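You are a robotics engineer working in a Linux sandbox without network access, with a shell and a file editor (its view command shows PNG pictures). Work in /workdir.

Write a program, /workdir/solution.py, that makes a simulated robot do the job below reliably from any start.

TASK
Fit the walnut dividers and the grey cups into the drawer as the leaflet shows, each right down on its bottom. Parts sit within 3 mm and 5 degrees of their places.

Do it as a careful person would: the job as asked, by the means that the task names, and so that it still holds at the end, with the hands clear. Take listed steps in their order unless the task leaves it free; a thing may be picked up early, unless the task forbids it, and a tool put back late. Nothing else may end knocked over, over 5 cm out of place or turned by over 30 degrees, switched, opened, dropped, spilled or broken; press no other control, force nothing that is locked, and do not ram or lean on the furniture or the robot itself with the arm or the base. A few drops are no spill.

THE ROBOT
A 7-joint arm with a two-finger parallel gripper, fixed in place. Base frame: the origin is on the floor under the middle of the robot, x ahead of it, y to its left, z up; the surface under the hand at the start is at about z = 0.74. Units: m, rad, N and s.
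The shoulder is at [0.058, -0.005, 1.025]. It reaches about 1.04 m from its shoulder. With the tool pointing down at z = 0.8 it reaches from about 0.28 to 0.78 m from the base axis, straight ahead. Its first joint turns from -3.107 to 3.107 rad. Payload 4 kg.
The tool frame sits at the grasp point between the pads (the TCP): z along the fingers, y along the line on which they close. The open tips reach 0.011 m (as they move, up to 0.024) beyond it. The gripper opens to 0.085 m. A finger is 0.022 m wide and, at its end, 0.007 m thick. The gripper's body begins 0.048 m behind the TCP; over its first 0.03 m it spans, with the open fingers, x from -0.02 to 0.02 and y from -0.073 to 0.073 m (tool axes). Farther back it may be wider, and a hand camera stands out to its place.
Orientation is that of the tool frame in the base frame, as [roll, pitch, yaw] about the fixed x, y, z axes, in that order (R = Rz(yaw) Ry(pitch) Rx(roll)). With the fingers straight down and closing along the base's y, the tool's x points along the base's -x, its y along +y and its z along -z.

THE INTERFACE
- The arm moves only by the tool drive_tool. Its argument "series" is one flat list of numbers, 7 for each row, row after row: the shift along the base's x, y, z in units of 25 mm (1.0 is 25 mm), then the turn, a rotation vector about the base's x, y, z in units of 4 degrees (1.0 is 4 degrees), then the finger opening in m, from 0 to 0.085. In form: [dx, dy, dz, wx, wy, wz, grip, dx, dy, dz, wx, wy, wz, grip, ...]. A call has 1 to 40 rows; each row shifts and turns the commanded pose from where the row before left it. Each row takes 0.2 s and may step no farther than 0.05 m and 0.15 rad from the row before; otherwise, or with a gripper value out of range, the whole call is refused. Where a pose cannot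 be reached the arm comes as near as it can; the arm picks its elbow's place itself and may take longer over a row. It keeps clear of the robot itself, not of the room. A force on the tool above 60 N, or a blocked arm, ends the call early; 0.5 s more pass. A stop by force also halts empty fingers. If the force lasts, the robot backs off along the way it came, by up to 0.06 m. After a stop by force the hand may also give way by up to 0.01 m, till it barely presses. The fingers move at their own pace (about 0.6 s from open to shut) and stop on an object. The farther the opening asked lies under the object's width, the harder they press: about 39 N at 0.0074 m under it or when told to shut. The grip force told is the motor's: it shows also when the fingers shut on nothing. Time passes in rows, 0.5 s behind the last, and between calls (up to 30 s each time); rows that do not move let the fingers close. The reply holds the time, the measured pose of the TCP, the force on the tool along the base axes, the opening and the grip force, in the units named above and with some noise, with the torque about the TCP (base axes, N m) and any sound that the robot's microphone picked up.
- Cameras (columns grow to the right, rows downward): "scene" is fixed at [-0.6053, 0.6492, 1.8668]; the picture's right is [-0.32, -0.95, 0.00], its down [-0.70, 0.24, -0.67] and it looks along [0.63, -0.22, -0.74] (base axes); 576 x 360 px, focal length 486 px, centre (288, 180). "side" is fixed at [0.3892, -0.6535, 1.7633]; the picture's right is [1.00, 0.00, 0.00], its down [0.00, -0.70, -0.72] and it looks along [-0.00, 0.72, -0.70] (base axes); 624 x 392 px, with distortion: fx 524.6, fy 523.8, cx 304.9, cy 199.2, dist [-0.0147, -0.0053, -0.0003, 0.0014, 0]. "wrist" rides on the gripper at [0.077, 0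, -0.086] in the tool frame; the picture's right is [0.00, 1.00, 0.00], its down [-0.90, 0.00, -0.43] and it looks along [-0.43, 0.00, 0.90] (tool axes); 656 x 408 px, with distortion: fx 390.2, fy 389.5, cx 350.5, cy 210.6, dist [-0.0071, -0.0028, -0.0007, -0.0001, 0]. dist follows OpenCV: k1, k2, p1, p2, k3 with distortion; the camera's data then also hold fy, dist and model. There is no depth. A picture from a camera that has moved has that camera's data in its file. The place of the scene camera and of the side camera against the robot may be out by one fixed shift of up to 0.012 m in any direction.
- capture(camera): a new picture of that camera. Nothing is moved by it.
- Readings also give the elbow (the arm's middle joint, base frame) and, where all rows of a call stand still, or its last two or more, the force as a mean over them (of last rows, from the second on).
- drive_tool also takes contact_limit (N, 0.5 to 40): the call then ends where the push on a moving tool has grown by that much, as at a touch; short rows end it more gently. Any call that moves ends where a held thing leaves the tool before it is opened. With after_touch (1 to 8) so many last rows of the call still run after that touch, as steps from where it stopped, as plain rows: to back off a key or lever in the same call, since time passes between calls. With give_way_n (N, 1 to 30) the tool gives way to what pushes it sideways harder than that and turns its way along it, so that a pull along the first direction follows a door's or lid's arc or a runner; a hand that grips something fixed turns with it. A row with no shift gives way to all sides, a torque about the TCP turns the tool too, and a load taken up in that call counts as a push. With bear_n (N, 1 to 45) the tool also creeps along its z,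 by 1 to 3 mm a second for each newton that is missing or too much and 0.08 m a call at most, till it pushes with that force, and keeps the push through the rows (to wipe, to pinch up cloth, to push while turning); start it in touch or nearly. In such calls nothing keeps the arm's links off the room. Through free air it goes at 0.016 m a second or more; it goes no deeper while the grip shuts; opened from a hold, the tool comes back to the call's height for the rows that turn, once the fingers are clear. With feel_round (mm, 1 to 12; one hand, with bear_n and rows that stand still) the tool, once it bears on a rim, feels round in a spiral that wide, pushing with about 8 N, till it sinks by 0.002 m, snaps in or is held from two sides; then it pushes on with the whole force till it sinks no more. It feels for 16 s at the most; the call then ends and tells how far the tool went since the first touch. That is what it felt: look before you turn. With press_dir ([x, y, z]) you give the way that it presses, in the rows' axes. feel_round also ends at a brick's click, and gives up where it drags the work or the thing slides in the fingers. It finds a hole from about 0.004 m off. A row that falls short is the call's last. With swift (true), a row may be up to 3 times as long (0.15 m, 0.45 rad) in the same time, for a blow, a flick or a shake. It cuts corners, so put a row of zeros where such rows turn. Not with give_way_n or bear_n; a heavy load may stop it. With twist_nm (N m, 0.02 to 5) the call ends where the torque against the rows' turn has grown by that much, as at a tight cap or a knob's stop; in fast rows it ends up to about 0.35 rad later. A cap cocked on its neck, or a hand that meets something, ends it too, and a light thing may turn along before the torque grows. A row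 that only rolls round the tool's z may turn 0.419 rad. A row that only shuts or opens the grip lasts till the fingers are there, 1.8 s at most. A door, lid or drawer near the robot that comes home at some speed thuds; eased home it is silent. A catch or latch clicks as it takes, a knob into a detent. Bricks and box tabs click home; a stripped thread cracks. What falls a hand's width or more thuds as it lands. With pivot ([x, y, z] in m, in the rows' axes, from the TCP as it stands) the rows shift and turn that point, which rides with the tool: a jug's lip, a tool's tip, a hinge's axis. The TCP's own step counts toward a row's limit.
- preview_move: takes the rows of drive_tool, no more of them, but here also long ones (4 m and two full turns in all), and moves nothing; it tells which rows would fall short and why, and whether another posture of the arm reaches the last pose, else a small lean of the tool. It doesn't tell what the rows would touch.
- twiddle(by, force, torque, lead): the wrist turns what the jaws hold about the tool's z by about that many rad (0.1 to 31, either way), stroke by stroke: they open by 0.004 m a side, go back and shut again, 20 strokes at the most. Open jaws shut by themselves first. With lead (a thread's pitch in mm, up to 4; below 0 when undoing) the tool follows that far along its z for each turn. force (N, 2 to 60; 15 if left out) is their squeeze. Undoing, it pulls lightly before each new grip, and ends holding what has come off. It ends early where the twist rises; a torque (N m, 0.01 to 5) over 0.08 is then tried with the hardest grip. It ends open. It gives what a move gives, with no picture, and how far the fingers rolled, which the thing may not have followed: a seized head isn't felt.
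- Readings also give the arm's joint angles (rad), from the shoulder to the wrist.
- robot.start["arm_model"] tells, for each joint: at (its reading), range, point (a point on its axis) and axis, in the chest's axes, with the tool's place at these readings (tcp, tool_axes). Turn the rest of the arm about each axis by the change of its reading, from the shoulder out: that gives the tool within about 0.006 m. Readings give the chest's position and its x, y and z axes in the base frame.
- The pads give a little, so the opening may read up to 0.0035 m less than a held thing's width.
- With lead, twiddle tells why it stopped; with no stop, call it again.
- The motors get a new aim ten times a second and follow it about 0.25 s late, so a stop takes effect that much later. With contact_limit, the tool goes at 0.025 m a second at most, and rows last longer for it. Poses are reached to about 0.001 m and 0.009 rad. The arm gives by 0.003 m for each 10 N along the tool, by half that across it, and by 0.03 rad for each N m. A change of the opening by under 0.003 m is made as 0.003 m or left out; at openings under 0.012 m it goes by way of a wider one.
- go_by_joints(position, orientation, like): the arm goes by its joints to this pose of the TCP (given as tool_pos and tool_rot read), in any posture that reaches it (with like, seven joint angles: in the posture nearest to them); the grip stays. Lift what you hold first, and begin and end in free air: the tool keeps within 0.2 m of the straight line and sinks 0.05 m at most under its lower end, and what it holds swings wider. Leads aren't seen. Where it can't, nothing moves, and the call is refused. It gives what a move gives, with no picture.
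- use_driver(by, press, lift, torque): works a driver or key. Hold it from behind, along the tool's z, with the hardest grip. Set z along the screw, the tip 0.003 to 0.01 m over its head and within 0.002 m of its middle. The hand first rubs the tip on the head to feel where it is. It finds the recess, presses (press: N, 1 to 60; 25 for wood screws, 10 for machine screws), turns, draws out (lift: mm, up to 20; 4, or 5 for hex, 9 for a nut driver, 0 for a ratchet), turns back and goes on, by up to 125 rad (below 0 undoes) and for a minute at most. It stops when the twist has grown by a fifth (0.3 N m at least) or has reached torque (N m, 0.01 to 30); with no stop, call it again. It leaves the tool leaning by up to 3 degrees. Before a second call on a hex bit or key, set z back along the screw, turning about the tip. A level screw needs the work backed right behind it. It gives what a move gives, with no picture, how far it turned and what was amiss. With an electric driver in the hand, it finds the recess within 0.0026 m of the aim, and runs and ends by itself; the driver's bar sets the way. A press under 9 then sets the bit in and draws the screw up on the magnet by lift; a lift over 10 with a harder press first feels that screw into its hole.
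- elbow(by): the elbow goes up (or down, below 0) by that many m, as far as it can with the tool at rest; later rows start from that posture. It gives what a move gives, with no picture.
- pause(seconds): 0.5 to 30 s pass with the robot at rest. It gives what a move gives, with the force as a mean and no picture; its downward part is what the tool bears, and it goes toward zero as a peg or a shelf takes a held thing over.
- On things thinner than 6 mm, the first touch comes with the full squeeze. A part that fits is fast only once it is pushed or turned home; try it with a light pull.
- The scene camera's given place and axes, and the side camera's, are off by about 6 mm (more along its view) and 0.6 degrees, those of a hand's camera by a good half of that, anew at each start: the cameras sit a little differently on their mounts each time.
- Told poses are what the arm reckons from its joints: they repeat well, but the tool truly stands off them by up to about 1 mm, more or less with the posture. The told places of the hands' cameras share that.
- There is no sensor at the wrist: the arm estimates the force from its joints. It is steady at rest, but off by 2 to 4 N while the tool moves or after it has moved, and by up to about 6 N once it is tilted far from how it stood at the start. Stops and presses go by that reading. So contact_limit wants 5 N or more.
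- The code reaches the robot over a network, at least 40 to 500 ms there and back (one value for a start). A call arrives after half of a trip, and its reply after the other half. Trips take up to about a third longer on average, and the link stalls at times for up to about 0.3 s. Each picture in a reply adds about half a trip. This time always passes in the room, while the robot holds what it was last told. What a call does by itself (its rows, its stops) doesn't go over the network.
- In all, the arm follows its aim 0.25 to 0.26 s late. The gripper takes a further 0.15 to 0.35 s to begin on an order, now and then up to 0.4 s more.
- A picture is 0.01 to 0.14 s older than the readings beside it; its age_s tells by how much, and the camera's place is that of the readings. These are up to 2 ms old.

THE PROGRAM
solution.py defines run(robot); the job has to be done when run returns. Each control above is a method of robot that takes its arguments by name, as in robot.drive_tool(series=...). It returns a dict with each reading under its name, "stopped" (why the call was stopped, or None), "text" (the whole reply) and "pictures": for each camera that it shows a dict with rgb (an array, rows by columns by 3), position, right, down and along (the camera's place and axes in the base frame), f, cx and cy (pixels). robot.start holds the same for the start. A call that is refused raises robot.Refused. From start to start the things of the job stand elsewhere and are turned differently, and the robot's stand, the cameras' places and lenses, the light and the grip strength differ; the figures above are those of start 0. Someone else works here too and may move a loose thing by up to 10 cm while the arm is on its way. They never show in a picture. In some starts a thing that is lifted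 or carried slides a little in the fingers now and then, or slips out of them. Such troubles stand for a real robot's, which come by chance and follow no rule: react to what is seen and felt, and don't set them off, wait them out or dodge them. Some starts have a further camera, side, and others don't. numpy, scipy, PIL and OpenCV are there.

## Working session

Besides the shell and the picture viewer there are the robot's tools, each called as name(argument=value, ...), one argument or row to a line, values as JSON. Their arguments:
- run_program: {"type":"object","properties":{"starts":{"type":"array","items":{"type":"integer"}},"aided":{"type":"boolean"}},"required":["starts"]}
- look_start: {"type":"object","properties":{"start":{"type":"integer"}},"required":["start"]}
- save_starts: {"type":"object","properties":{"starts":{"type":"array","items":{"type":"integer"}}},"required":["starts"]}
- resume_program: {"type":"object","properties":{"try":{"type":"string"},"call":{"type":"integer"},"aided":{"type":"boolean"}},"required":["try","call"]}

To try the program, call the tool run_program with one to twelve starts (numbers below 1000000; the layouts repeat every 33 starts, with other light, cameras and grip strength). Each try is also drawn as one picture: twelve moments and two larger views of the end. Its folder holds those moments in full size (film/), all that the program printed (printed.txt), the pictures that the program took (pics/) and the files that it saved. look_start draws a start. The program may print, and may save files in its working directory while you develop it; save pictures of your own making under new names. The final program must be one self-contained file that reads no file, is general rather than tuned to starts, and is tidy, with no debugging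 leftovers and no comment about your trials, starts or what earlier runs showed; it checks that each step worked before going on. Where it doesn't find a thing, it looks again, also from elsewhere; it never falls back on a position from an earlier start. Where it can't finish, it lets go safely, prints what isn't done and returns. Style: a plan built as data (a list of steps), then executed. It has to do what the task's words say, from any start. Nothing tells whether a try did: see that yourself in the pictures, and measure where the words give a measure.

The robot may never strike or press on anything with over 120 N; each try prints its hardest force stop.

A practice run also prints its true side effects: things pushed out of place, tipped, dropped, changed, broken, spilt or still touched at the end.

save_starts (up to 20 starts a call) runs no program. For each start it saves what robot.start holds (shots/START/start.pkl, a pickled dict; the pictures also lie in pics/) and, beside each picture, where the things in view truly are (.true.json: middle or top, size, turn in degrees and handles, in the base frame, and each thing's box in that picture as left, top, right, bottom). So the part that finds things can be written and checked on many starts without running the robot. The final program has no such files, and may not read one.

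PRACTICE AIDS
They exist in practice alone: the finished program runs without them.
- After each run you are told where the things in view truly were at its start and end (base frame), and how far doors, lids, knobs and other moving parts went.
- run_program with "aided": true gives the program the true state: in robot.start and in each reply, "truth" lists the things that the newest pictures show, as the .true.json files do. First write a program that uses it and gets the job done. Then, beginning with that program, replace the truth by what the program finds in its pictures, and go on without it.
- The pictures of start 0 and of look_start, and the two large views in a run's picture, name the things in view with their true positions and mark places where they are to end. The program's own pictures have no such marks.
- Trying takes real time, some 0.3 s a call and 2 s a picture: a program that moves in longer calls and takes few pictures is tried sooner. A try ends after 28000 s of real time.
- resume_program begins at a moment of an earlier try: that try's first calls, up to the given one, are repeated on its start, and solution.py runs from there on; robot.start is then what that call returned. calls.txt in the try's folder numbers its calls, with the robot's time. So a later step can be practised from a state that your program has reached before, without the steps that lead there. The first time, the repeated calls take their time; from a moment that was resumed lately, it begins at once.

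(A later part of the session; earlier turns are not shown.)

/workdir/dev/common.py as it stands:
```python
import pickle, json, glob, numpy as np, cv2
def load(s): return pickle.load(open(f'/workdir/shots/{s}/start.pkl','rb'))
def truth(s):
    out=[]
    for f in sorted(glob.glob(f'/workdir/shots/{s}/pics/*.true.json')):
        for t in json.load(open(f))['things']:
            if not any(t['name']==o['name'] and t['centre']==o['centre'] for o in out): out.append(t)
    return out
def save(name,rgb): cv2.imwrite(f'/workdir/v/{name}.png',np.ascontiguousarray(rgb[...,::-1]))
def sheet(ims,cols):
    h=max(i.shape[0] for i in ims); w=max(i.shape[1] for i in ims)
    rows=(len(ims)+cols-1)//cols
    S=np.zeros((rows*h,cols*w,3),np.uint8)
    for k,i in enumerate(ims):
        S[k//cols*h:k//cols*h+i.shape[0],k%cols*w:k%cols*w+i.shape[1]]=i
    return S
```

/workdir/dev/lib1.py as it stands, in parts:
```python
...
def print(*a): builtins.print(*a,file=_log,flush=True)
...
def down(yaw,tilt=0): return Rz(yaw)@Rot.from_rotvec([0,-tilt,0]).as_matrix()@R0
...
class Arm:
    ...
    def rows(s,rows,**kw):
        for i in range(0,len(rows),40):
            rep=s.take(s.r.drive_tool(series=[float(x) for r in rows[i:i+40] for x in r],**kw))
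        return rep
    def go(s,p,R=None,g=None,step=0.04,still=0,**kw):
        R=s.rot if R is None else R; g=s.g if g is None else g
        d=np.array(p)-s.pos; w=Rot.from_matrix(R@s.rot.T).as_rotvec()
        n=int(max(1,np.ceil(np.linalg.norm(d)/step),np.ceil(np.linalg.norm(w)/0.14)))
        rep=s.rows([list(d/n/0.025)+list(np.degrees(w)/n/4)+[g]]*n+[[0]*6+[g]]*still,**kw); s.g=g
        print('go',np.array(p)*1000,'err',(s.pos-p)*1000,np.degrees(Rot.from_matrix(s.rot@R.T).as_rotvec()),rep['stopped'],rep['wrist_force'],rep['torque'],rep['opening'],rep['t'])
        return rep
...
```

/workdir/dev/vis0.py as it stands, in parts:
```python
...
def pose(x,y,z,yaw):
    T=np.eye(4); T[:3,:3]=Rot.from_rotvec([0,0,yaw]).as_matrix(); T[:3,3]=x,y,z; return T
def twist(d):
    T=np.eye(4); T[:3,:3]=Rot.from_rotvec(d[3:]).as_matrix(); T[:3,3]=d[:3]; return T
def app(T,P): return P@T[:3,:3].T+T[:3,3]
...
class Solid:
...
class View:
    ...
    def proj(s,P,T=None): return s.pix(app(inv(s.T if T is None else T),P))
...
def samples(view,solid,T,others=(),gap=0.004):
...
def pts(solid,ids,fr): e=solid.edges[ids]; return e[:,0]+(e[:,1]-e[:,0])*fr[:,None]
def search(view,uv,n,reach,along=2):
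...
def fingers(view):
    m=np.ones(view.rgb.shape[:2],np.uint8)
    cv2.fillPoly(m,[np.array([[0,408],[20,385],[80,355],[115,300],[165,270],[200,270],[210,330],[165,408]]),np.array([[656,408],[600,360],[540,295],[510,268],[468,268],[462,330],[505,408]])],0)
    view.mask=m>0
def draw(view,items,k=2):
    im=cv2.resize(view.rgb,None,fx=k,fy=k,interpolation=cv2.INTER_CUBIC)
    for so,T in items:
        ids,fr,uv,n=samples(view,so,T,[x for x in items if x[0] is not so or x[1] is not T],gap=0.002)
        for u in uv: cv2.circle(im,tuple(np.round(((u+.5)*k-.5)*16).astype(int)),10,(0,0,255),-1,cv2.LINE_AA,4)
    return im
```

```bash
cd /workdir/runs/006_start4; cut -c1-170 log.txt | head -70; cd /workdir/dev; python3 -c "
from common import *
P=pickle.load(open('/workdir/runs/006_start4/pics.pkl','rb'))
ims=[list(p['pictures'].values())[0]['rgb'] for p in P]
save('a',sheet([cv2.resize(i,None,fx=.6,fy=.6,interpolation=cv2.INTER_AREA) for i in ims[:8]],4))
save('b',sheet(ims[8:],3))
"
```

```text
go [450.   0. 950.] err [ 0.2  0.4 -0.5] [-0.09 -0.    0.03] None [-0.8, 0.6, 0.0] [-0.06, -0.06, 0.1] 0.0853 1.6
step [0, 0, 0] [0, 0, 0] 1 [ 0.  -0.5  0.4] [0.07 0.   0.  ] [-0.9, 0.5, 0.0] [-0.07, -0.05, 0.1] 2.6
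step [0, 0, 0] [0, 0, 0] 1 [ 0.  -0.5  0.3] [0.07 0.   0.  ] [-1.0, 0.6, -0.1] [-0.09, -0.05, 0.09] 3.6
step [0, 0, 0] [0, 0, 0] 1 [ 0.  -0.5  0.3] [0.07 0.   0.  ] [-1.0, 0.6, 0.0] [-0.09, -0.09, 0.12] 4.6
step [0, 0, 0] [0, 0, 0] 1 [ 0.  -0.5  0.3] [0.07 0.   0.  ] [-0.9, 0.5, -0.1] [-0.07, -0.06, 0.11] 5.6
step [0.2, 0, 0] [0, 0, 0] 1 [ 0.  -0.5  0.3] [0.07 0.   0.  ] [-0.9, 0.7, -0.1] [-0.09, -0.07, 0.11] 6.6
step [0.2, 0, 0] [0, 0, 0] 1 [ 0.  -0.5  0.3] [0.07 0.   0.  ] [-1.0, 0.5, -0.1] [-0.06, -0.09, 0.13] 7.6
step [0.2, 0, 0] [0, 0, 0] 1 [ 0.  -0.5  0.3] [0.07 0.   0.  ] [-0.9, 0.7, -0.1] [-0.08, -0.07, 0.12] 8.6
step [0.2, 0, 0] [0, 0, 0] 1 [ 0.  -0.5  0.3] [0.07 0.   0.  ] [-0.9, 0.7, -0.2] [-0.09, -0.05, 0.12] 9.6
step [0.2, 0, 0] [0, 0, 0] 1 [1.  0.  0.1] [0.07 0.   0.  ] [-0.9, 0.3, 0.1] [0.04, 0.07, 0.09] 10.5
step [-0.2, 0, 0] [0, 0, 0] 1 [1.  0.  0.2] [0.07 0.   0.  ] [-0.9, 0.2, 0.0] [0.05, 0.06, 0.09] 11.5
step [-0.2, 0, 0] [0, 0, 0] 1 [1.  0.  0.2] [0.07 0.   0.  ] [-0.9, 0.3, 0.0] [0.03, 0.05, 0.09] 12.5
step [-0.2, 0, 0] [0, 0, 0] 1 [ 0.3 -0.4  0.2] [ 0.07 -0.11  0.  ] [-0.3, 0.0, 0.2] [0.12, 0.03, 0.0] 13.5
step [-0.2, 0, 0] [0, 0, 0] 1 [ 0.3 -0.4  0.1] [0.07 0.   0.  ] [-0.3, 0.0, 0.1] [0.09, 0.01, 0.02] 14.5
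step [-0.2, 0, 0] [0, 0, 0] 1 [ 0.3 -0.4  0.1] [0.07 0.   0.  ] [-0.3, 0.1, 0.2] [0.09, 0.02, 0.0] 15.5
step [0, 0.3, 0] [0, 0, 0] 1 [ 0.3 -0.4  0.1] [0.07 0.   0.  ] [-0.3, 0.1, 0.2] [0.1, 0.01, -0.02] 16.5
step [0, 0.3, 0] [0, 0, 0] 1 [-0.4  0.6  0.3] [0.07 0.   0.  ] [-0.5, 0.1, -0.4] [0.02, -0.04, -0.06] 17.5
step [0, 0.3, 0] [0, 0, 0] 1 [-0.4  0.6  0.3] [0.07 0.   0.  ] [-0.5, 0.1, -0.5] [0.06, -0.08, -0.07] 18.5
step [0, 0.3, 0] [0, 0, 0] 1 [-0.4  0.6  0.3] [0.07 0.   0.  ] [-0.4, 0.2, -0.5] [0.04, -0.05, -0.07] 19.5
step [0, -0.3, 0] [0, 0, 0] 1 [-0.4  0.6  0.3] [0.07 0.   0.  ] [-0.5, 0.1, -0.5] [0.06, -0.05, -0.06] 20.5
step [0, -0.3, 0] [0, 0, 0] 1 [-0.4  0.6  0.3] [0.07 0.   0.  ] [-0.4, 0.2, -0.4] [0.05, -0.04, -0.07] 21.5
step [0, -0.3, 0] [0, 0, 0] 1 [-0.4  0.6  0.3] [0.07 0.   0.  ] [-0.4, 0.2, -0.4] [0.04, -0.04, -0.07] 22.5
step [0, -0.3, 0] [0, 0, 0] 1 [ 0.  -0.7  0.2] [0.07 0.   0.  ] [0.3, 1.0, -0.2] [-0.1, 0.09, -0.03] 23.4
step [0, 0, 0] [0, 0, 0.1] 1 [ 0.  -0.5  0.1] [0.07 0.   0.  ] [0.4, 1.1, -0.2] [-0.1, 0.1, -0.04] 24.5
step [0, 0, 0] [0, 0, 0.1] 1 [ 0.  -0.6  0.1] [0.07 0.   0.  ] [0.3, 1.0, -0.2] [-0.11, 0.09, -0.05] 25.5
step [0, 0, 0] [0, 0, 0.1] 1 [ 0.  -0.6  0.1] [0.07 0.   0.  ] [0.3, 1.0, -0.2] [-0.09, 0.11, -0.03] 26.5
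step [0, 0, 0] [0, 0, 0.1] 1 [ 0.  -0.6  0.1] [0.11 0.   0.46] [0.5, 0.6, -0.4] [-0.06, 0.13, 0.05] 27.5
step [0, 0, 0] [0, 0, 0.1] 1 [ 0.  -0.6  0.1] [0.11 0.   0.46] [0.6, 0.6, -0.4] [-0.06, 0.14, 0.05] 28.5
step [0, 0, 0] [0, 0, -0.1] 1 [ 0.  -0.6  0.1] [0.11 0.   0.46] [0.6, 0.6, -0.3] [-0.07, 0.15, 0.04] 29.4
step [0, 0, 0] [0, 0, -0.1] 1 [ 0.  -0.6  0.1] [0.11 0.   0.46] [0.6, 0.6, -0.3] [-0.04, 0.16, 0.03] 30.4
step [0, 0, 0] [0, 0, -0.1] 1 [ 0.  -0.5  0.2] [ 0.07  0.   -0.07] [0.2, 0.0, -0.1] [0.05, 0.04, 0.0] 31.4
step [0, 0, 0] [0, 0, -0.1] 1 [ 0.  -0.6  0.1] [ 0.07  0.   -0.07] [0.2, 0.0, -0.3] [0.03, 0.05, -0.01] 32.4
step [0, 0, 0] [0, 0, -0.1] 1 [ 0.  -0.6  0.1] [ 0.07  0.   -0.07] [0.2, 0.0, -0.2] [0.04, 0.03, 0.01] 33.4
step [0, 0, 0] [0, 0.2, 0] 1 [ 0.  -0.6  0.1] [ 0.07  0.   -0.07] [0.3, -0.1, -0.2] [0.04, 0.06, 0.01] 34.4
step [0, 0, 0] [0, 0.2, 0] 1 [-0.3 -0.5  0. ] [-0.11  0.52 -0.06] [0.5, 0.5, -0.6] [-0.13, 0.08, -0.03] 35.4
step [0, 0, 0] [0, 0.2, 0] 1 [ 0.1 -0.6  0.1] [-0.11  0.4  -0.06] [0.5, 0.6, -0.6] [-0.15, 0.08, -0.03] 36.4
step [0, 0, 0] [0, -0.2, 0] 1 [ 0.1 -0.5  0.1] [-0.11  0.4  -0.06] [0.5, 0.5, -0.6] [-0.13, 0.07, -0.05] 37.4
step [0, 0, 0] [0, -0.2, 0] 1 [ 0.2 -0.7  0.3] [ 0.06 -0.11 -0.07] [-0.4, 0.3, -0.8] [-0.05, 0.11, -0.05] 38.4
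step [0, 0, 0] [0, -0.2, 0] 1 [ 0.  -0.6  0.1] [ 0.06  0.   -0.07] [-0.3, 0.3, -0.8] [-0.05, 0.11, -0.05] 39.4
step [0, 0, -5] [0, 0, 0] 2 [  0.1  -0.2 -10.2] [ 0.06 -0.   -0.13] [0.4, -0.3, 0.1] [-0.01, 0.17, 0.03] 40.6
step [0, 0, -5] [0, 0, 0] 2 [  0.4  -0.2 -19.6] [ 0.06  0.   -0.07] [0.8, -0.1, 1.1] [-0.15, 0.13, 0.09] 41.8
step [0, 0, -5] [0, 0, 0] 2 [ -0.4  -0.2 -30.1] [ 0.06  0.   -0.07] [0.4, 0.7, -0.4] [-0.23, 0.15, 0.09] 43.0
step [0, 0, -5] [0, 0, 0] 2 [  0.2  -0.1 -39.7] [ 0.06  0.   -0.07] [0.3, 0.1, 1.3] [-0.02, 0.15, 0.14] 44.1
step [0, 0, 5] [0, 0, 0] 2 [ -0.1   0.  -29.8] [ 0.06  0.   -0.07] [1.3, 0.6, -1.2] [-0.08, 0.24, -0.08] 45.4
step [0, 0, 5] [0, 0, 0] 2 [  0.1  -0.6 -19.1] [ 0.06 -0.11 -0.07] [0.4, 1.1, -1.6] [-0.14, 0.26, -0.08] 46.6
step [0, 0, 5] [0, 0, 0] 2 [-0.2 -0.7 -9.5] [ 0.06 -0.11 -0.07] [0.1, 0.2, -1.9] [-0.03, 0.05, -0.14] 47.7
step [0, 0, 5] [0, 0, 0] 2 [-0.3 -0.8  0.4] [ 0.06 -0.11 -0.07] [-0.5, -0.1, -1.3] [-0.06, -0.08, -0.08] 49.0
step [0, 0, 0] [0, 0, 0] 3 [-0.3 -0.9  0.4] [ 0.06  0.   -0.07] [-0.6, 0.0, -1.3] [-0.07, -0.11, -0.06] 50.4
step [0, 0, 0] [0, 0, 0] 3 [-0.3 -0.9  0.4] [ 0.06  0.   -0.07] [-0.7, -0.1, -1.3] [-0.05, -0.1, -0.08] 51.8
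go [400.  45. 860.] err [-0.3  0.7  0.2] [-0.03  0.   -0.03] None [1.9, 0.3, -0.3] [-0.05, 0.43, -0.01] 0.0853 53.8
go [400.  45. 860.] err [ 0.2 -0.4  0.1] [-0.03  0.   -0.03] None [0.6, -0.1, 0.0] [-0.08, 0.23, -0.01] 0.0705 55.9
go [400.  45. 860.] err [ 0.1  0.8 -0.2] [-0.03  0.   -0.03] None [0.6, 0.4, -0.4] [0.05, 0.19, 0.03] 0.0571 58.3
go [400.  45. 860.] err [ 0.5 -0.2 -0.2] [-0.03  0.   -0.03] None [0.3, 1.1, -0.6] [-0.15, 0.14, 0.01] 0.0403 60.3
go [400.  45. 860.] err [-0.3 -0.6 -0.1] [-0.03  0.   -0.03] None [0.5, 1.2, -0.7] [-0.15, 0.18, -0.07] 0.0252 62.7
go [400.  45. 860.] err [0.1 0.7 0. ] [-0.03  0.   -0.03] None [-0.5, 0.6, -0.4] [-0.17, -0.01, -0.14] 0.0084 64.8
go [400.  45. 860.] err [ 0.2 -0.6 -0.2] [-0.03  0.   -0.03] None [-0.1, 0.5, 0.3] [-0.13, 0.0, -0.09] 0.0064 66.8
go [400.  45. 860.] err [-0.2  0.3 -0.1] [-0.03  0.   -0.03] None [0.0, -0.2, -0.1] [0.07, 0.11, -0.01] 0.0 69.1
go [400.   54.5 860. ] err [-0.3 -0.3  0.1] [-0.03  0.   -0.03] None [0.6, -1.1, -1.1] [0.13, 0.12, -0.07] 0.0 70.5
go [422.   54.5 784. ] err [ 0.2  0.4 -0.2] [0.32 0.   0.26] None [-0.3, 1.9, 1.0] [-0.19, 0.2, 0.01] 0.0 72.2
go [397.   54.5 784. ] err [-0.2  0.3  0.7] [-0.09 -0.11 -0.09] None [1.0, 1.1, 0.4] [-0.1, 0.24, -0.12] 0.0 74.0
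go [477.   54.5 864. ] err [-0.3 -0.5 -0.1] [-0.09 -0.11 -0.21] None [0.0, 0.5, -0.7] [-0.04, 0.06, -0.12] 0.0 76.2
go [450.  131.5 864. ] err [0.8 0.9 0.2] [-0.17  0.21  0.22] None [0.0, -0.8, -0.5] [0.01, 0.05, -0.11] 0.0 79.8
go [450. -23. 814.] err [-0.5  0.  -0.8] [-0.17  0.21  0.22] None [0.5, 2.0, -0.7] [-0.33, 0.17, -0.12] 0.0 82.0
go [450. -53. 814.] err [0.4 0.3 0.8] [-0.06 -0.32  0.22] None [0.3, 2.7, -1.2] [-0.3, 0.19, -0.13] 0.0 83.8
go [450.  77. 864.] err [-0.1 -0.5  0.1] [ 0.4  -0.09 -0.13] None [0.4, -0.8, -0.2] [0.06, 0.01, -0.1] 0.0 86.3
go [600.  97. 834.] err [-0.2 -0.6 -0.6] [-0.29  0.21 -0.18] None [-1.0, 0.7, -1.4] [-0.2, -0.07, 0.04] 0.0 88.2
go [605. 177. 834.] err [-0.1  0.9  0.3] [-0.   -0.09 -0.07] None [-0.6, 0.0, -0.5] [0.04, -0.1, -0.13] 0.0 90.6
go [595.  -3. 834.] err [-0.3 -0.3  0.7] [ 0.11 -0.21 -0.07] None [0.7, 0.0, -0.8] [-0.1, 0.14, 0.0] 0.0 93.3
go [470. 332. 844.] err [-0.5  0.3 -1. ] [ 0.    0.32 -0.01] None [-0.2, 0.2, -0.9] [0.01, 0.19, -0.16] 0.0 96.7
go [617.   0. 864.] err [-0.1 -0.3  0.4] [-0.09 -0.    0.09] None [0.6, 0.7, -0.6] [-0.08, 0.23, -0.06] 0.0 100.8
```

View /workdir/v/a.png

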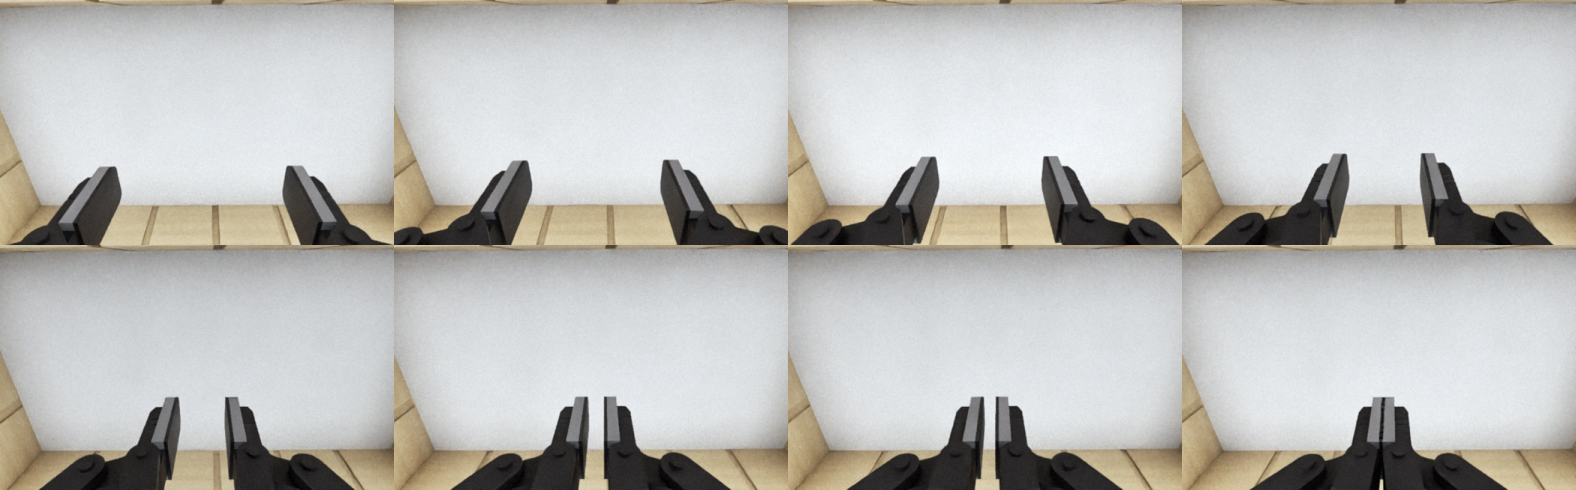

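View /workdir/v/b.png

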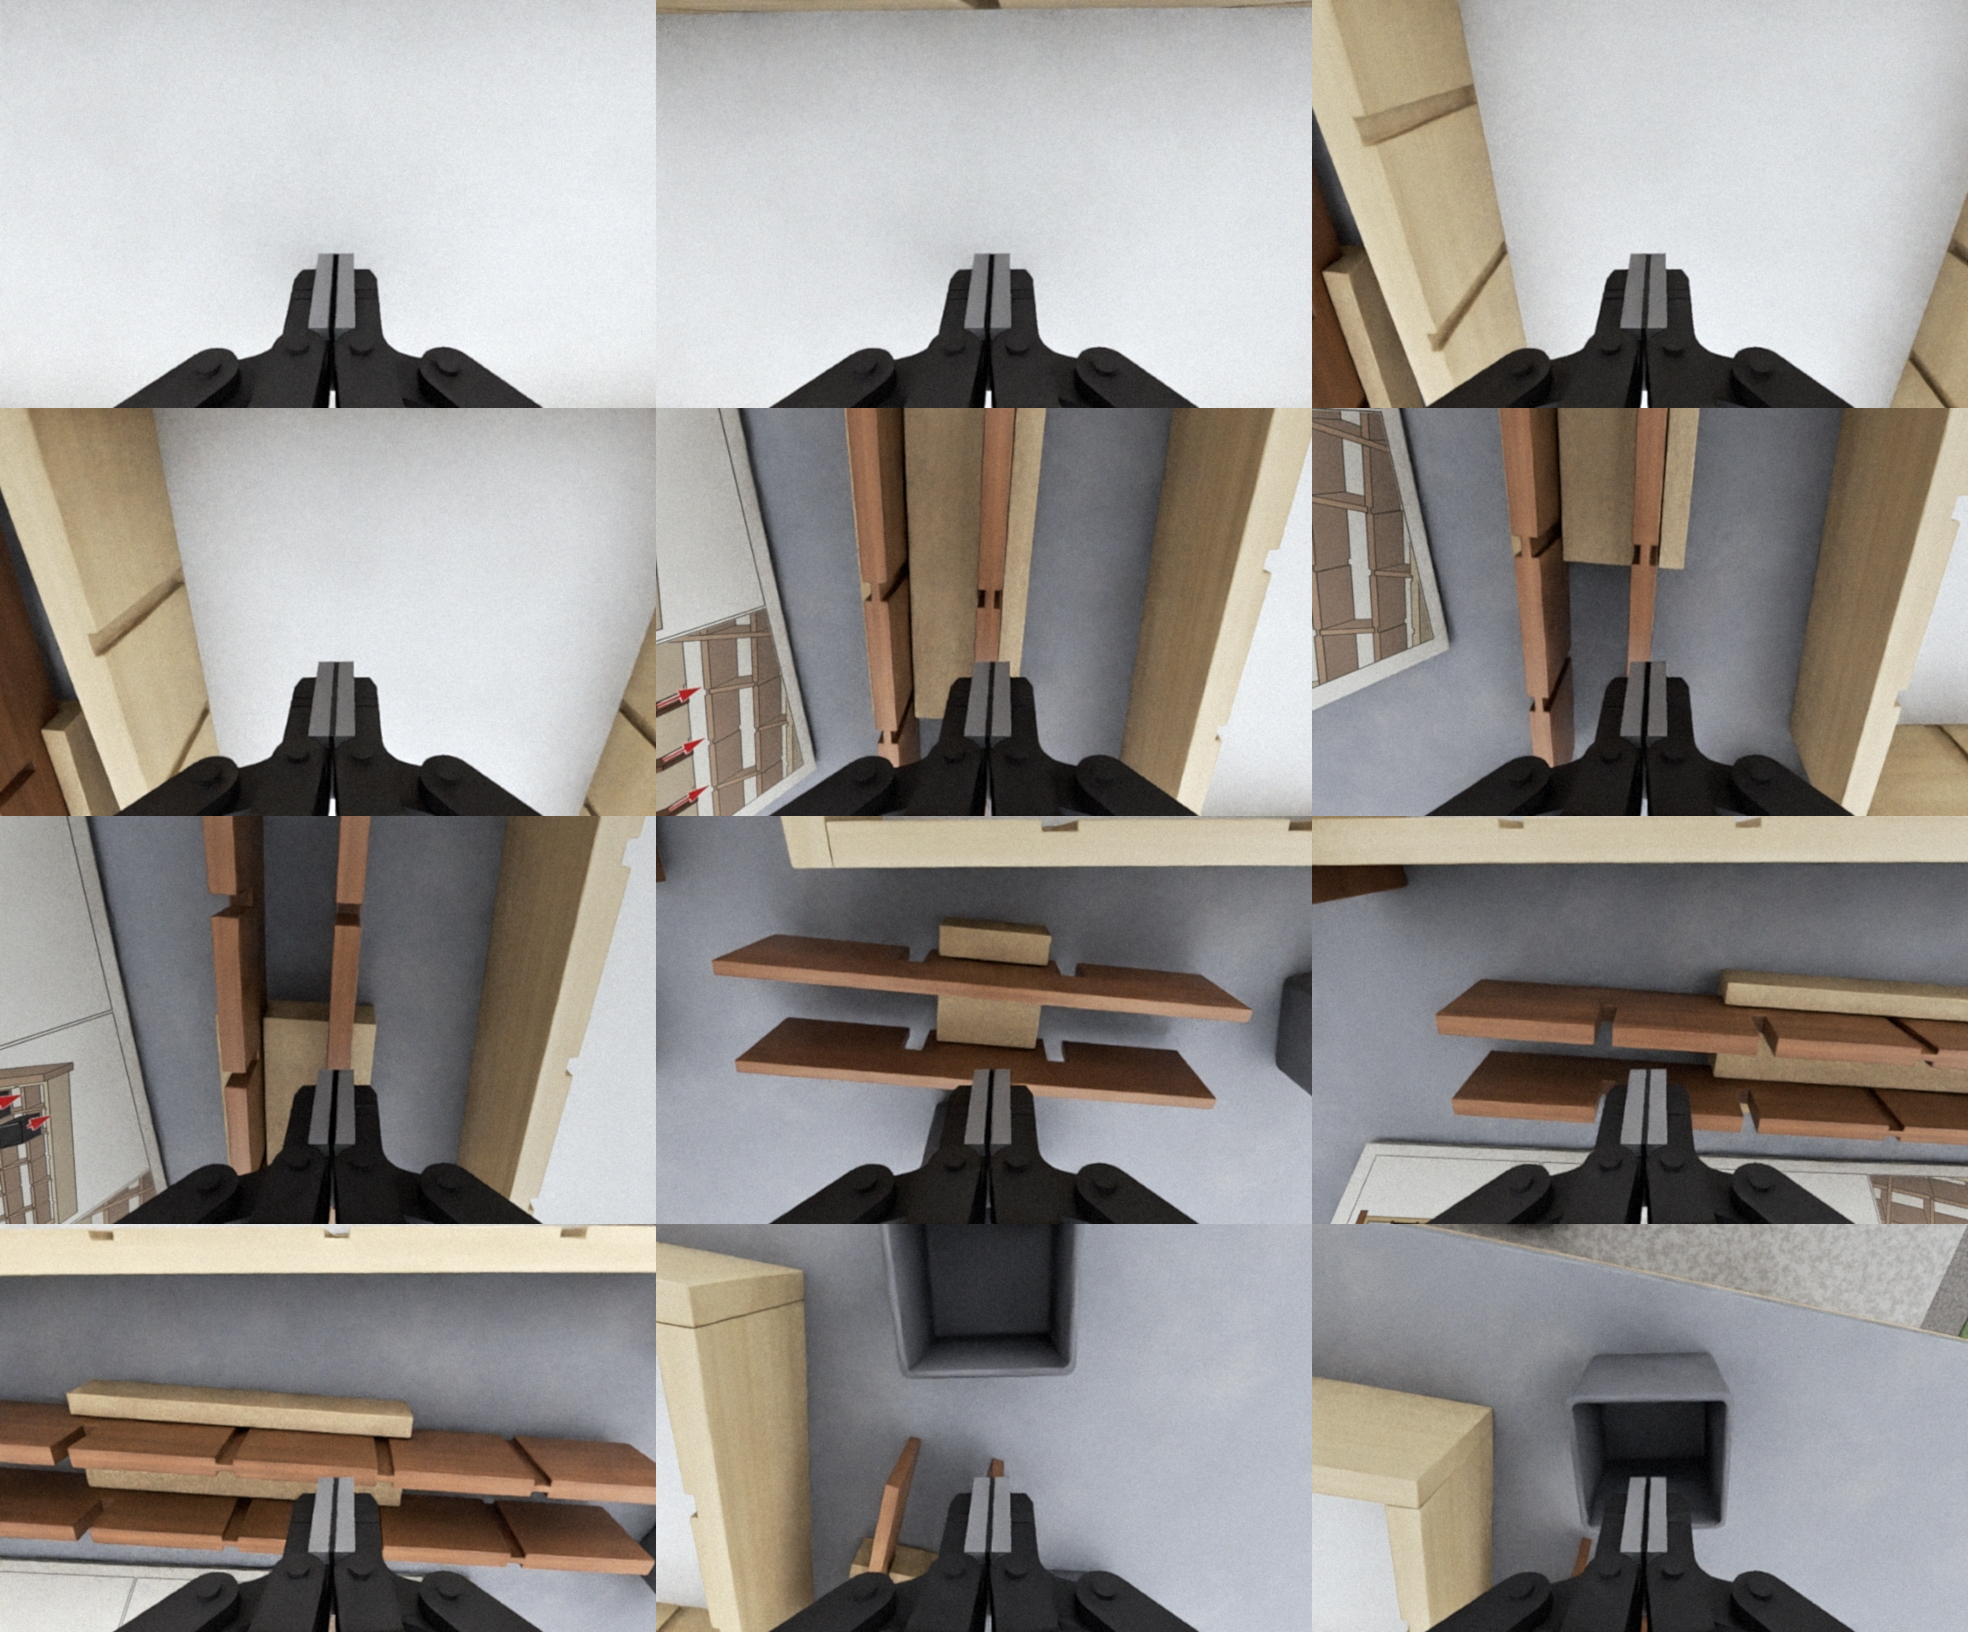

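```bash
cd /workdir/dev; cat > geo2.py <<'E'
from common import *
from vis0 import *
from scipy.optimize import least_squares
import functools
np.set_printoptions(precision=2,suppress=True,linewidth=200)
P=pickle.load(open('/workdir/runs/005_start4/pics.pkl','rb'))
V=[View(p['pictures']['wrist']) for p in P[4:15]]
for v in V: fingers(v)
P=pickle.load(open('/workdir/runs/006_start4/pics.pkl','rb'))
for p in P[10:]:
    v=View(p['pictures']['wrist']); m=np.ones(v.rgb.shape[:2],np.uint8)
    cv2.fillPoly(m,[np.array([[100,408],[200,340],[280,340],[290,248],[380,248],[390,340],[460,340],[555,408]])],0); v.mask=m>0; V.append(v)
G=dict(L=390,W=198,wall=12,H=68,fl=8,px=66,py=69,gw=7.2,gl=10.2,gd=3,ft=19,fh=92,fw=248,
  ll=395,lt=9,h=44,lg=7.2,lweb=3,ln=7.2,lnd=22,cl=202,ct=6,cn=10.2,cnd=22,sl=65,cup=57,cw=2.5,ch=58)
def solids(g):
    g={k:v/1000 for k,v in g.items()}; L,W,w,H=g['L']/2,g['W']/2,g['wall'],g['H']
    add=[[-L-w,L+w,-W-w,W+w,0,H],[L+w,L+w+g['ft'],-g['fw']/2,g['fw']/2,0,g['fh']]]
    cut=[[-L,L,-W,W,g['fl'],1]]
    for i in range(-2,3): cut.append([i*g['px']-g['gw']/2,i*g['px']+g['gw']/2,-W-g['gd'],W+g['gd'],g['fl'],1])
    for i in (-.5,.5): cut.append([-L-g['gd'],L+g['gd'],i*g['py']-g['gl']/2,i*g['py']+g['gl']/2,g['fl'],1])
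    S=dict(drawer=Solid(add,cut)); h=g['h']
    cut=[[i*g['px']-g['ln']/2,i*g['px']+g['ln']/2,-1,1,h-g['lnd'],1] for i in (1,2)]
    for i in (0,-1,-2): cut+=[[i*g['px']-g['lg']/2,i*g['px']+g['lg']/2,g['lweb']/2,1,-1,1],[i*g['px']-g['lg']/2,i*g['px']+g['lg']/2,-1,-g['lweb']/2,-1,1]]
    S['long']=Solid([[-g['ll']/2,g['ll']/2,-g['lt']/2,g['lt']/2,0,h]],cut)
    S['cross']=Solid([[-g['ct']/2,g['ct']/2,-g['cl']/2,g['cl']/2,0,h]],[[-1,1,i*g['py']-g['cn']/2,i*g['py']+g['cn']/2,-1,g['cnd']] for i in (-.5,.5)])
    S['short']=Solid([[-g['ct']/2,g['ct']/2,-g['sl']/2,g['sl']/2,0,h]])
    c=g['cup']/2; d=c-g['cw']; S['cup']=Solid([[-c,c,-c,c,0,g['ch']]],[[-d,d,-d,d,.003,1]])
    return S
K={'long divider':'long','notched crossbar':'cross','short divider':'short','square cup':'cup'}
O=[('drawer',[0.415,0.0545,0.74,-np.pi/2])]+[(K[t['name']],[*t['centre'][:2],t['foot_top_z'][0],np.radians(t['yaw'])]) for t in truth(4) if t['name'] in K]
blocks=[(Solid([[-a/2,a/2,-b/2,b/2,0,.022]]),pose(x,y,.74,np.radians(w))) for a,b,x,y,w in [(.13,.05,.508,-.283,-125),(.13,.05,.374,-.293,-98),(.076,.048,.473,.327,-96),(.072,.16,.621,.071,-5)]]
keys=list(G); nk=len(keys); no=nk+3*len(O)
x0=np.r_[list(G.values()),np.zeros(3*len(O)),[5.6,.6,.5,-1.6,-1.6,4.6],np.zeros(6*len(V))].astype(float)
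@functools.lru_cache(80)
def mk(t): return solids(dict(zip(keys,t)))
def unpack(x):
    S=mk(tuple(x[:nk])); d=x[nk:no].reshape(-1,3)/1000
    I=[(S[k],pose(q[0]+e[0],q[1]+e[1],q[2],q[3]+e[2])) for (k,q),e in zip(O,d)]
    C=twist(x[no:no+6]/1000)
    return I,[v.told@C@twist(x[no+6+6*i:no+12+6*i]/1000) for i,v in enumerate(V)]
x=x0.copy()
from scipy.spatial import cKDTree
for it,reach in enumerate((7,5,4,3,2.5,2,2)):
    I,Ts=unpack(x); M=[]
    for j,(v,Tv) in enumerate(zip(V,Ts)):
        v.T=Tv
        for i,(so,T) in enumerate(I):
            ids,fr,uv,n=samples(v,so,T,I[:i]+I[i+1:]+blocks,gap=0.003)
            if len(ids)<5: continue
            off,st=search(v,uv,n,reach,1); k=st>4
            if it>1:
                for a,b in cKDTree(uv).query_pairs(4):
                    if ids[a]!=ids[b]: k[a]=k[b]=False
            if k.sum(): M.append((j,i,ids[k],fr[k],(uv+off[:,None]*n)[k],n[k]))
    def res(x):
        I,Ts=unpack(x); r=[((V[j].proj(app(I[i][1],pts(I[i][0],ids,fr)),Ts[j])-uv)*n).sum(1) for j,i,ids,fr,uv,n in M]
        r=np.concatenate(r); c=reach/5
        r=np.sign(r)*c*np.sqrt(np.log1p((r/c)**2))
        return np.r_[r,x[no+6:]*.7,(x[:nk]-x0[:nk])*(30 if it<2 else .3),x[nk:no+6]*.03]
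    def jac(x):
        r=res(x); return np.array([(res(x+np.eye(len(x))[i]*0.02)-r)/0.02 for i in range(len(x))]).T
    r=least_squares(res,x,jac,max_nfev=4); x=r.x; print(reach,r.cost/len(r.fun),len(r.fun))
print(dict(zip(keys,x[:nk].round(2).tolist()))); print(x[nk:no].reshape(-1,3).T); print(x[no:no+6]); print(x[no+6:].reshape(-1,6).T)
I,Ts=unpack(x)
for v,Tv in zip(V,Ts): v.T=Tv
save('a',sheet([draw(V[i],I,2.5)[a:a+450,b:b+800] for i,a,b in ((13,100,450),(16,250,100),(19,0,450),(20,300,450))],2))
E
time python3 geo2.py; python3 -c "
from common import *
for s in range(33):
    T=truth(s); o={}
    for t in T:
        if 'block' in t['name'] or 'leaf' in t['name']: continue
        o.setdefault(t['name'][:2],[]).append(round(np.hypot(t['centre'][0]-.06,t['centre'][1])*1000))
    print(s,{k:(max(v) if k!='sq' else sorted(v)) for k,v in o.items()},min(min(v) for v in o.values()))
" | tr -d "'"
```

```text
7 0.40306065201036106 20408
5 0.2309783475264471 20170
4 0.12621047684221323 14464
3 0.09906428994296301 14661
2.5 0.08747526236181227 14621
2 0.07582835028500078 14541
2 0.07582835028500078 14541
{'L': 396.28, 'W': 201.25, 'wall': 11.89, 'H': 68.5, 'fl': 8.25, 'px': 67.0, 'py': 70.01, 'gw': 7.21, 'gl': 10.63, 'gd': 2.87, 'ft': 18.96, 'fh': 92.96, 'fw': 250.09, 'll': 400.21, 'lt': 8.86, 'h': 44.23, 'lg': 6.96, 'lweb': 3.16, 'ln': 7.28, 'lnd': 22.51, 'cl': 204.89, 'ct': 5.71, 'cn': 10.51, 'cnd': 22.7, 'sl': 64.84, 'cup': 56.98, 'cw': 2.44, 'ch': 58.65}
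[[  5.63   8.12   8.57   8.16   8.41   3.04   3.6    3.09   5.04   4.16   4.58   5.35   9.    11.56]
 [  8.24   6.76   6.28  12.3   10.88   3.19   3.3    2.41   3.15   2.34   2.4   12.88  12.82  10.06]
 [ -6.34   1.09   0.69  -6.2   -6.41  -2.55  -6.17  -4.47 -13.09 -12.49 -10.3   -0.72 -35.54 -35.41]]
[ 7.43  6.47 -0.62 -1.85 -3.77 11.6 ]
[[  5.82   7.56   5.45   4.05  -8.51   3.49   6.7    3.72 -10.32   9.92   2.12  -7.87  -8.08 -10.87 -11.15 -10.37 -10.38   3.84   5.79   9.06   9.39]
 [  0.06   0.69  -0.25  -0.71   2.98 -11.42   1.69   1.1    3.85   0.16  -8.95  -0.46  -0.66   0.76   1.53  -0.53   4.55   1.1    2.03   1.81   1.54]
 [ -4.61  -0.22  -0.3   -0.79   1.31  -5.6    0.65  -0.11   1.09  -0.26  -3.81   1.06   1.06   1.13   1.67   0.8    2.58   0.93   1.12   1.35   0.98]
 [  0.55  -0.87  -0.85   0.4   -1.04   0.14  -2.77  -0.57  -0.71   0.96   2.     0.84   1.04  -0.11   0.14   0.45  -0.58   0.94  -0.03  -1.15   1.18]
 [  0.71  -0.29   0.29  -0.7   -1.66   0.07  -0.02  -0.55  -1.29   3.6   -0.06  -0.8    0.63  -0.6   -2.18   0.8   -0.77  -0.22  -0.24   1.53   1.8 ]
 [  0.4    0.2   -0.07  -1.14  -0.85   0.54   0.39  -0.05  -0.11   0.99  -0.46  -0.55  -0.53  -0.77  -1.03   0.4   -0.1    0.39   0.62   0.85   0.94]]
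0 {lo: 656, no: 520, sh: 585, sq: [578, 671, 709], gr: 425} 425
1 {lo: 694, no: 655, sh: 745, sq: [431, 654, 787], gr: 476} 431
2 {lo: 637, no: 436, sh: 797, sq: [512, 514, 712], gr: 434} 434
3 {lo: 711, no: 649, sh: 679, sq: [675, 729, 840], gr: 492} 394
4 {lo: 585, no: 542, sh: 534, sq: [410, 590, 707], gr: 358} 358
5 {lo: 641, no: 578, sh: 674, sq: [437, 559, 729]} 407
6 {lo: 645, no: 542, sh: 629, sq: [533, 651, 771], gr: 425} 425
7 {lo: 641, no: 536, sh: 781, sq: [365, 486, 693], gr: 434} 365
8 {lo: 637, no: 561, sh: 731, sq: [425, 543, 680], gr: 434} 425
9 {lo: 582, no: 556, sh: 681, sq: [374, 419, 686], gr: 370} 370
10 {lo: 685, no: 684, sh: 633, sq: [612, 753, 867], gr: 457} 457
11 {lo: 631, no: 675, sh: 609, sq: [642, 702, 810], gr: 430} 315
12 {lo: 582, no: 551, sh: 597, sq: [484, 584, 781], gr: 358} 358
13 {lo: 641, no: 635, sh: 665, sq: [532, 686, 691], gr: 444} 417
14 {lo: 647, no: 611, sh: 596, sq: [628, 653, 776], gr: 432} 432
15 {lo: 657, no: 634, sh: 693, sq: [552, 688, 863], gr: 425} 425
16 {lo: 711, no: 696, sh: 660, sq: [725, 816, 873]} 489
17 {lo: 692, no: 690, sh: 637, sq: [592, 781, 848], gr: 480} 475
18 {lo: 557, no: 627, sh: 482, sq: [669, 710, 720], gr: 383} 312
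19 {lo: 741, no: 664, sh: 653, sq: [708, 739, 862], gr: 514} 511
20 {lo: 568, no: 613, sh: 468, sq: [581, 689, 744], gr: 367} 308
21 {lo: 622, no: 669, sh: 483, sq: [588, 712, 858], gr: 405} 345
22 {lo: 642, no: 625, sh: 632, sq: [662, 788, 804], gr: 444} 394
23 {lo: 700, no: 640, sh: 668, sq: [612, 735, 819]} 490
24 {lo: 657, no: 570, sh: 607, sq: [619, 713, 801], gr: 431} 431
25 {lo: 587, no: 672, sh: 487, sq: [547, 676, 773], gr: 405} 317
26 {lo: 566, no: 511, sh: 604, sq: [605, 662, 768], gr: 358} 358
27 {lo: 623, no: 693, sh: 570, sq: [565, 699, 699], gr: 432} 388
28 {lo: 701, no: 626, sh: 723, sq: [555, 670, 827], gr: 474} 474
29 {lo: 670, no: 637, sh: 584, sq: [730, 794, 875], gr: 495} 416
30 {lo: 706, no: 690, sh: 582, sq: [510, 713, 773], gr: 480} 390
31 {lo: 609, no: 518, sh: 711, sq: [334, 465, 611], gr: 370} 334
32 {lo: 730, no: 657, sh: 690, sq: [660, 776, 818], gr: 524} 519
real	0m26.537s
user	0m29.371s
sys	0m0.804s
```

View /workdir/v/a.png

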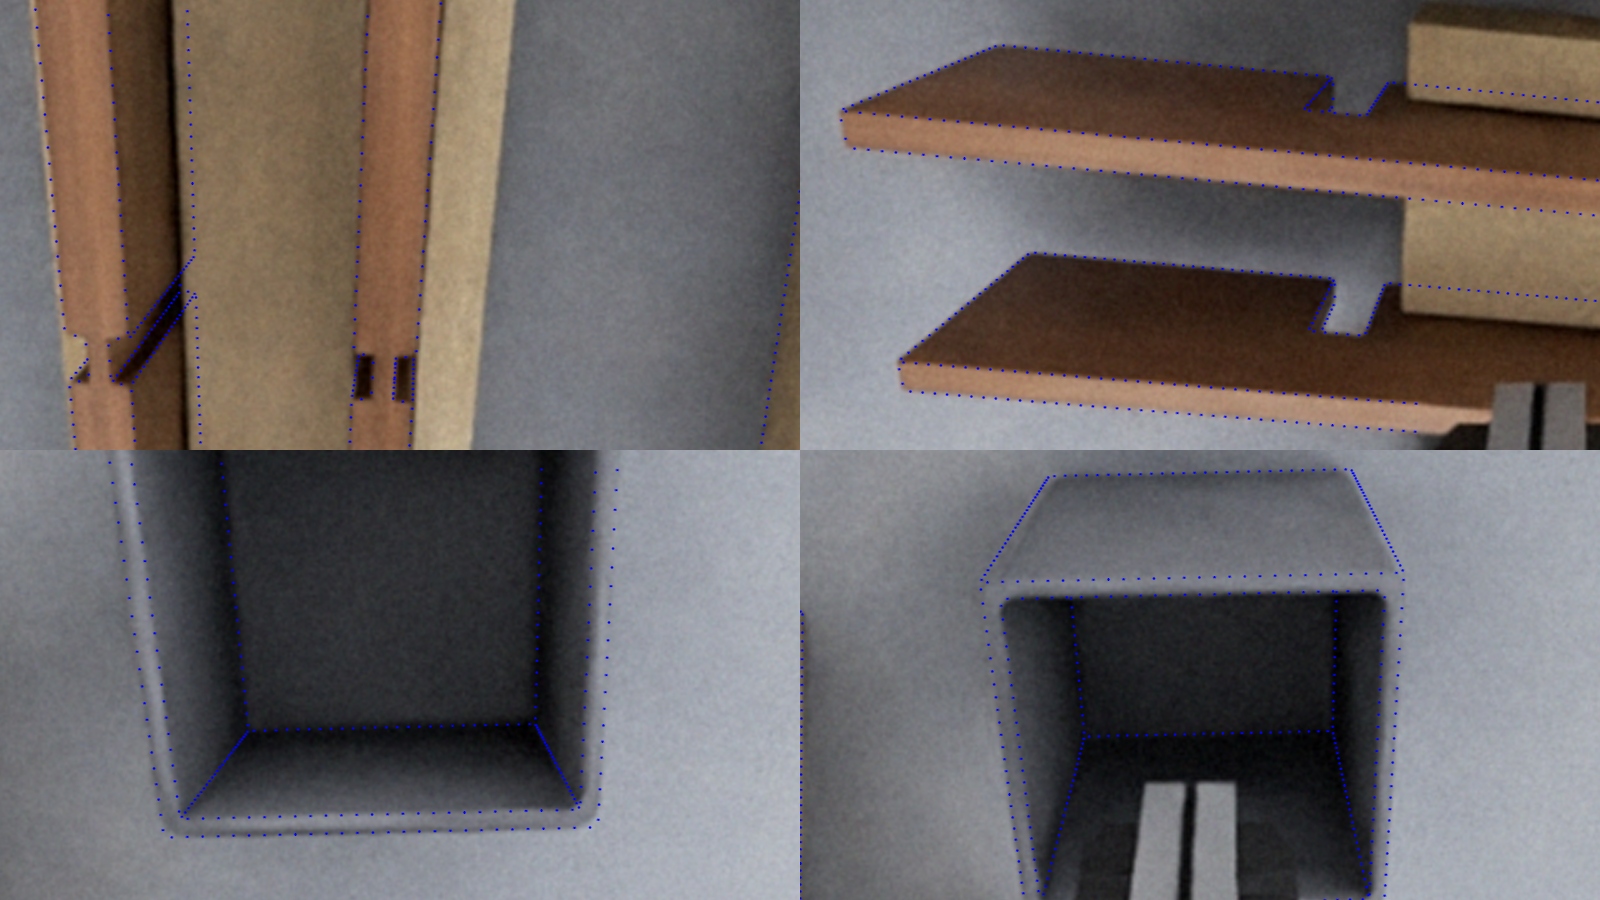

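```bash
cd /workdir; cat dev/lib1.py > solution.py; cat >> solution.py <<'E'
def run(robot):
    a=Arm(robot); rng=np.random.default_rng(0)
    a.go([0.45,0.0,0.95],down(np.pi/2)); a.go([0.45,0.0,0.95],down(np.pi))
    p0,Rr=a.pos,a.rot; c=np.zeros(6); D=[]
    def st(tag,d,n=1,still=0,**kw):
        d=np.array(d,float); c[:]+=d*n
        r=a.rows([list(d[:3]/25)+list(d[3:]/4)+[a.g]]*n+[[0]*6+[a.g]]*still,**kw)
        D.append((tag,c.copy(),np.r_[(a.pos-p0)*1000,np.degrees(Rot.from_matrix(a.rot@Rr.T).as_rotvec())],r['t']))
    for i in range(40): st('x',[.2,0,0,0,0,0])
    for i in range(40): st('y',[0,.2,0,0,0,0])
    for i in range(30): st('z',[0,0,-.3,0,0,0])
    for i in range(30): st('w',[0,0,0,0,0,.1])
    for i in range(8): st('ud',[0,0,5,0,0,0]); st('ud',[0,0,-5,0,0,0])
    for i in range(8): st('ww',[0,0,0,0,0,-2]); st('ww',[0,0,0,0,0,2])
    for i in range(15): st('w2',[0,0,0,0,0,-2]); st('w2',[0,0,0,0,0,2.05])
    for i in range(15): st('cl',[0,0,-1,0,0,0],contact_limit=6)
    for i in range(10): st('gw',[0,0.2,0,0,0,.1],give_way_n=5)
    for i in range(30): st('r',np.r_[rng.normal(0,2,3),0,0,0])
    pickle.dump(D,open('D.pkl','wb'))
E
```

```text
(no output)
```

run_program(
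  starts=[4],
)

```text
start 4: the program ran to its end; ended at 262 s after 259 calls; force stops 0; side effects: none; picture: runs/007_start4/film.png
truly, at the start (base frame, m): long divider middle [0.601, 0.073, 0.77], turned -95.0 degrees; long divider middle [0.641, 0.07, 0.77], turned -95.0 degrees; notched crossbar middle [0.475, 0.348, 0.77], turned -96.0 degrees; notched crossbar middle [0.47, 0.307, 0.77], turned -96.0 degrees; short divider middle [0.381, -0.248, 0.77], turned -98.0 degrees; short divider middle [0.374, -0.293, 0.77], turned -98.0 degrees; short divider middle [0.368, -0.337, 0.77], turned -98.0 degrees; short divider middle [0.534, -0.247, 0.77], turned -125.0 degrees; short divider middle [0.508, -0.283, 0.77], turned -125.0 degrees; short divider middle [0.481, -0.32, 0.77], turned -125.0 degrees; square cup middle [0.29, 0.34, 0.769], turned 12.0 degrees; square cup middle [0.475, 0.419, 0.769], turned 97.0 degrees; square cup middle [0.683, 0.335, 0.769], turned 71.0 degrees; grooved drawer middle [0.415, 0.045, 0.786], turned -90.0 degrees; wide slotted block middle [0.508, -0.283, 0.751], turned -125.0 degrees; wide slotted block middle [0.374, -0.293, 0.751], turned -98.0 degrees
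truly, at the end (base frame, m): long divider middle [0.601, 0.073, 0.77], turned -95.0 degrees; long divider middle [0.641, 0.07, 0.77], turned -95.0 degrees; notched crossbar middle [0.475, 0.348, 0.77], turned -96.0 degrees; notched crossbar middle [0.47, 0.307, 0.77], turned -96.0 degrees; short divider middle [0.381, -0.248, 0.77], turned -98.0 degrees; short divider middle [0.374, -0.293, 0.77], turned -98.0 degrees; short divider middle [0.368, -0.337, 0.77], turned -98.0 degrees; short divider middle [0.534, -0.247, 0.77], turned -125.0 degrees; short divider middle [0.508, -0.283, 0.77], turned -125.0 degrees; short divider middle [0.481, -0.32, 0.77], turned -125.0 degrees; square cup middle [0.29, 0.34, 0.769], turned 12.0 degrees; square cup middle [0.475, 0.419, 0.769], turned 97.0 degrees; square cup middle [0.683, 0.335, 0.769], turned 71.0 degrees; grooved drawer middle [0.415, 0.045, 0.786], turned -90.0 degrees; long slotted block middle [0.621, 0.071, 0.751], turned -5.0 degrees; drawer leaflet middle [0.795, -0.014, 0.873], turned -93.0 degrees
```

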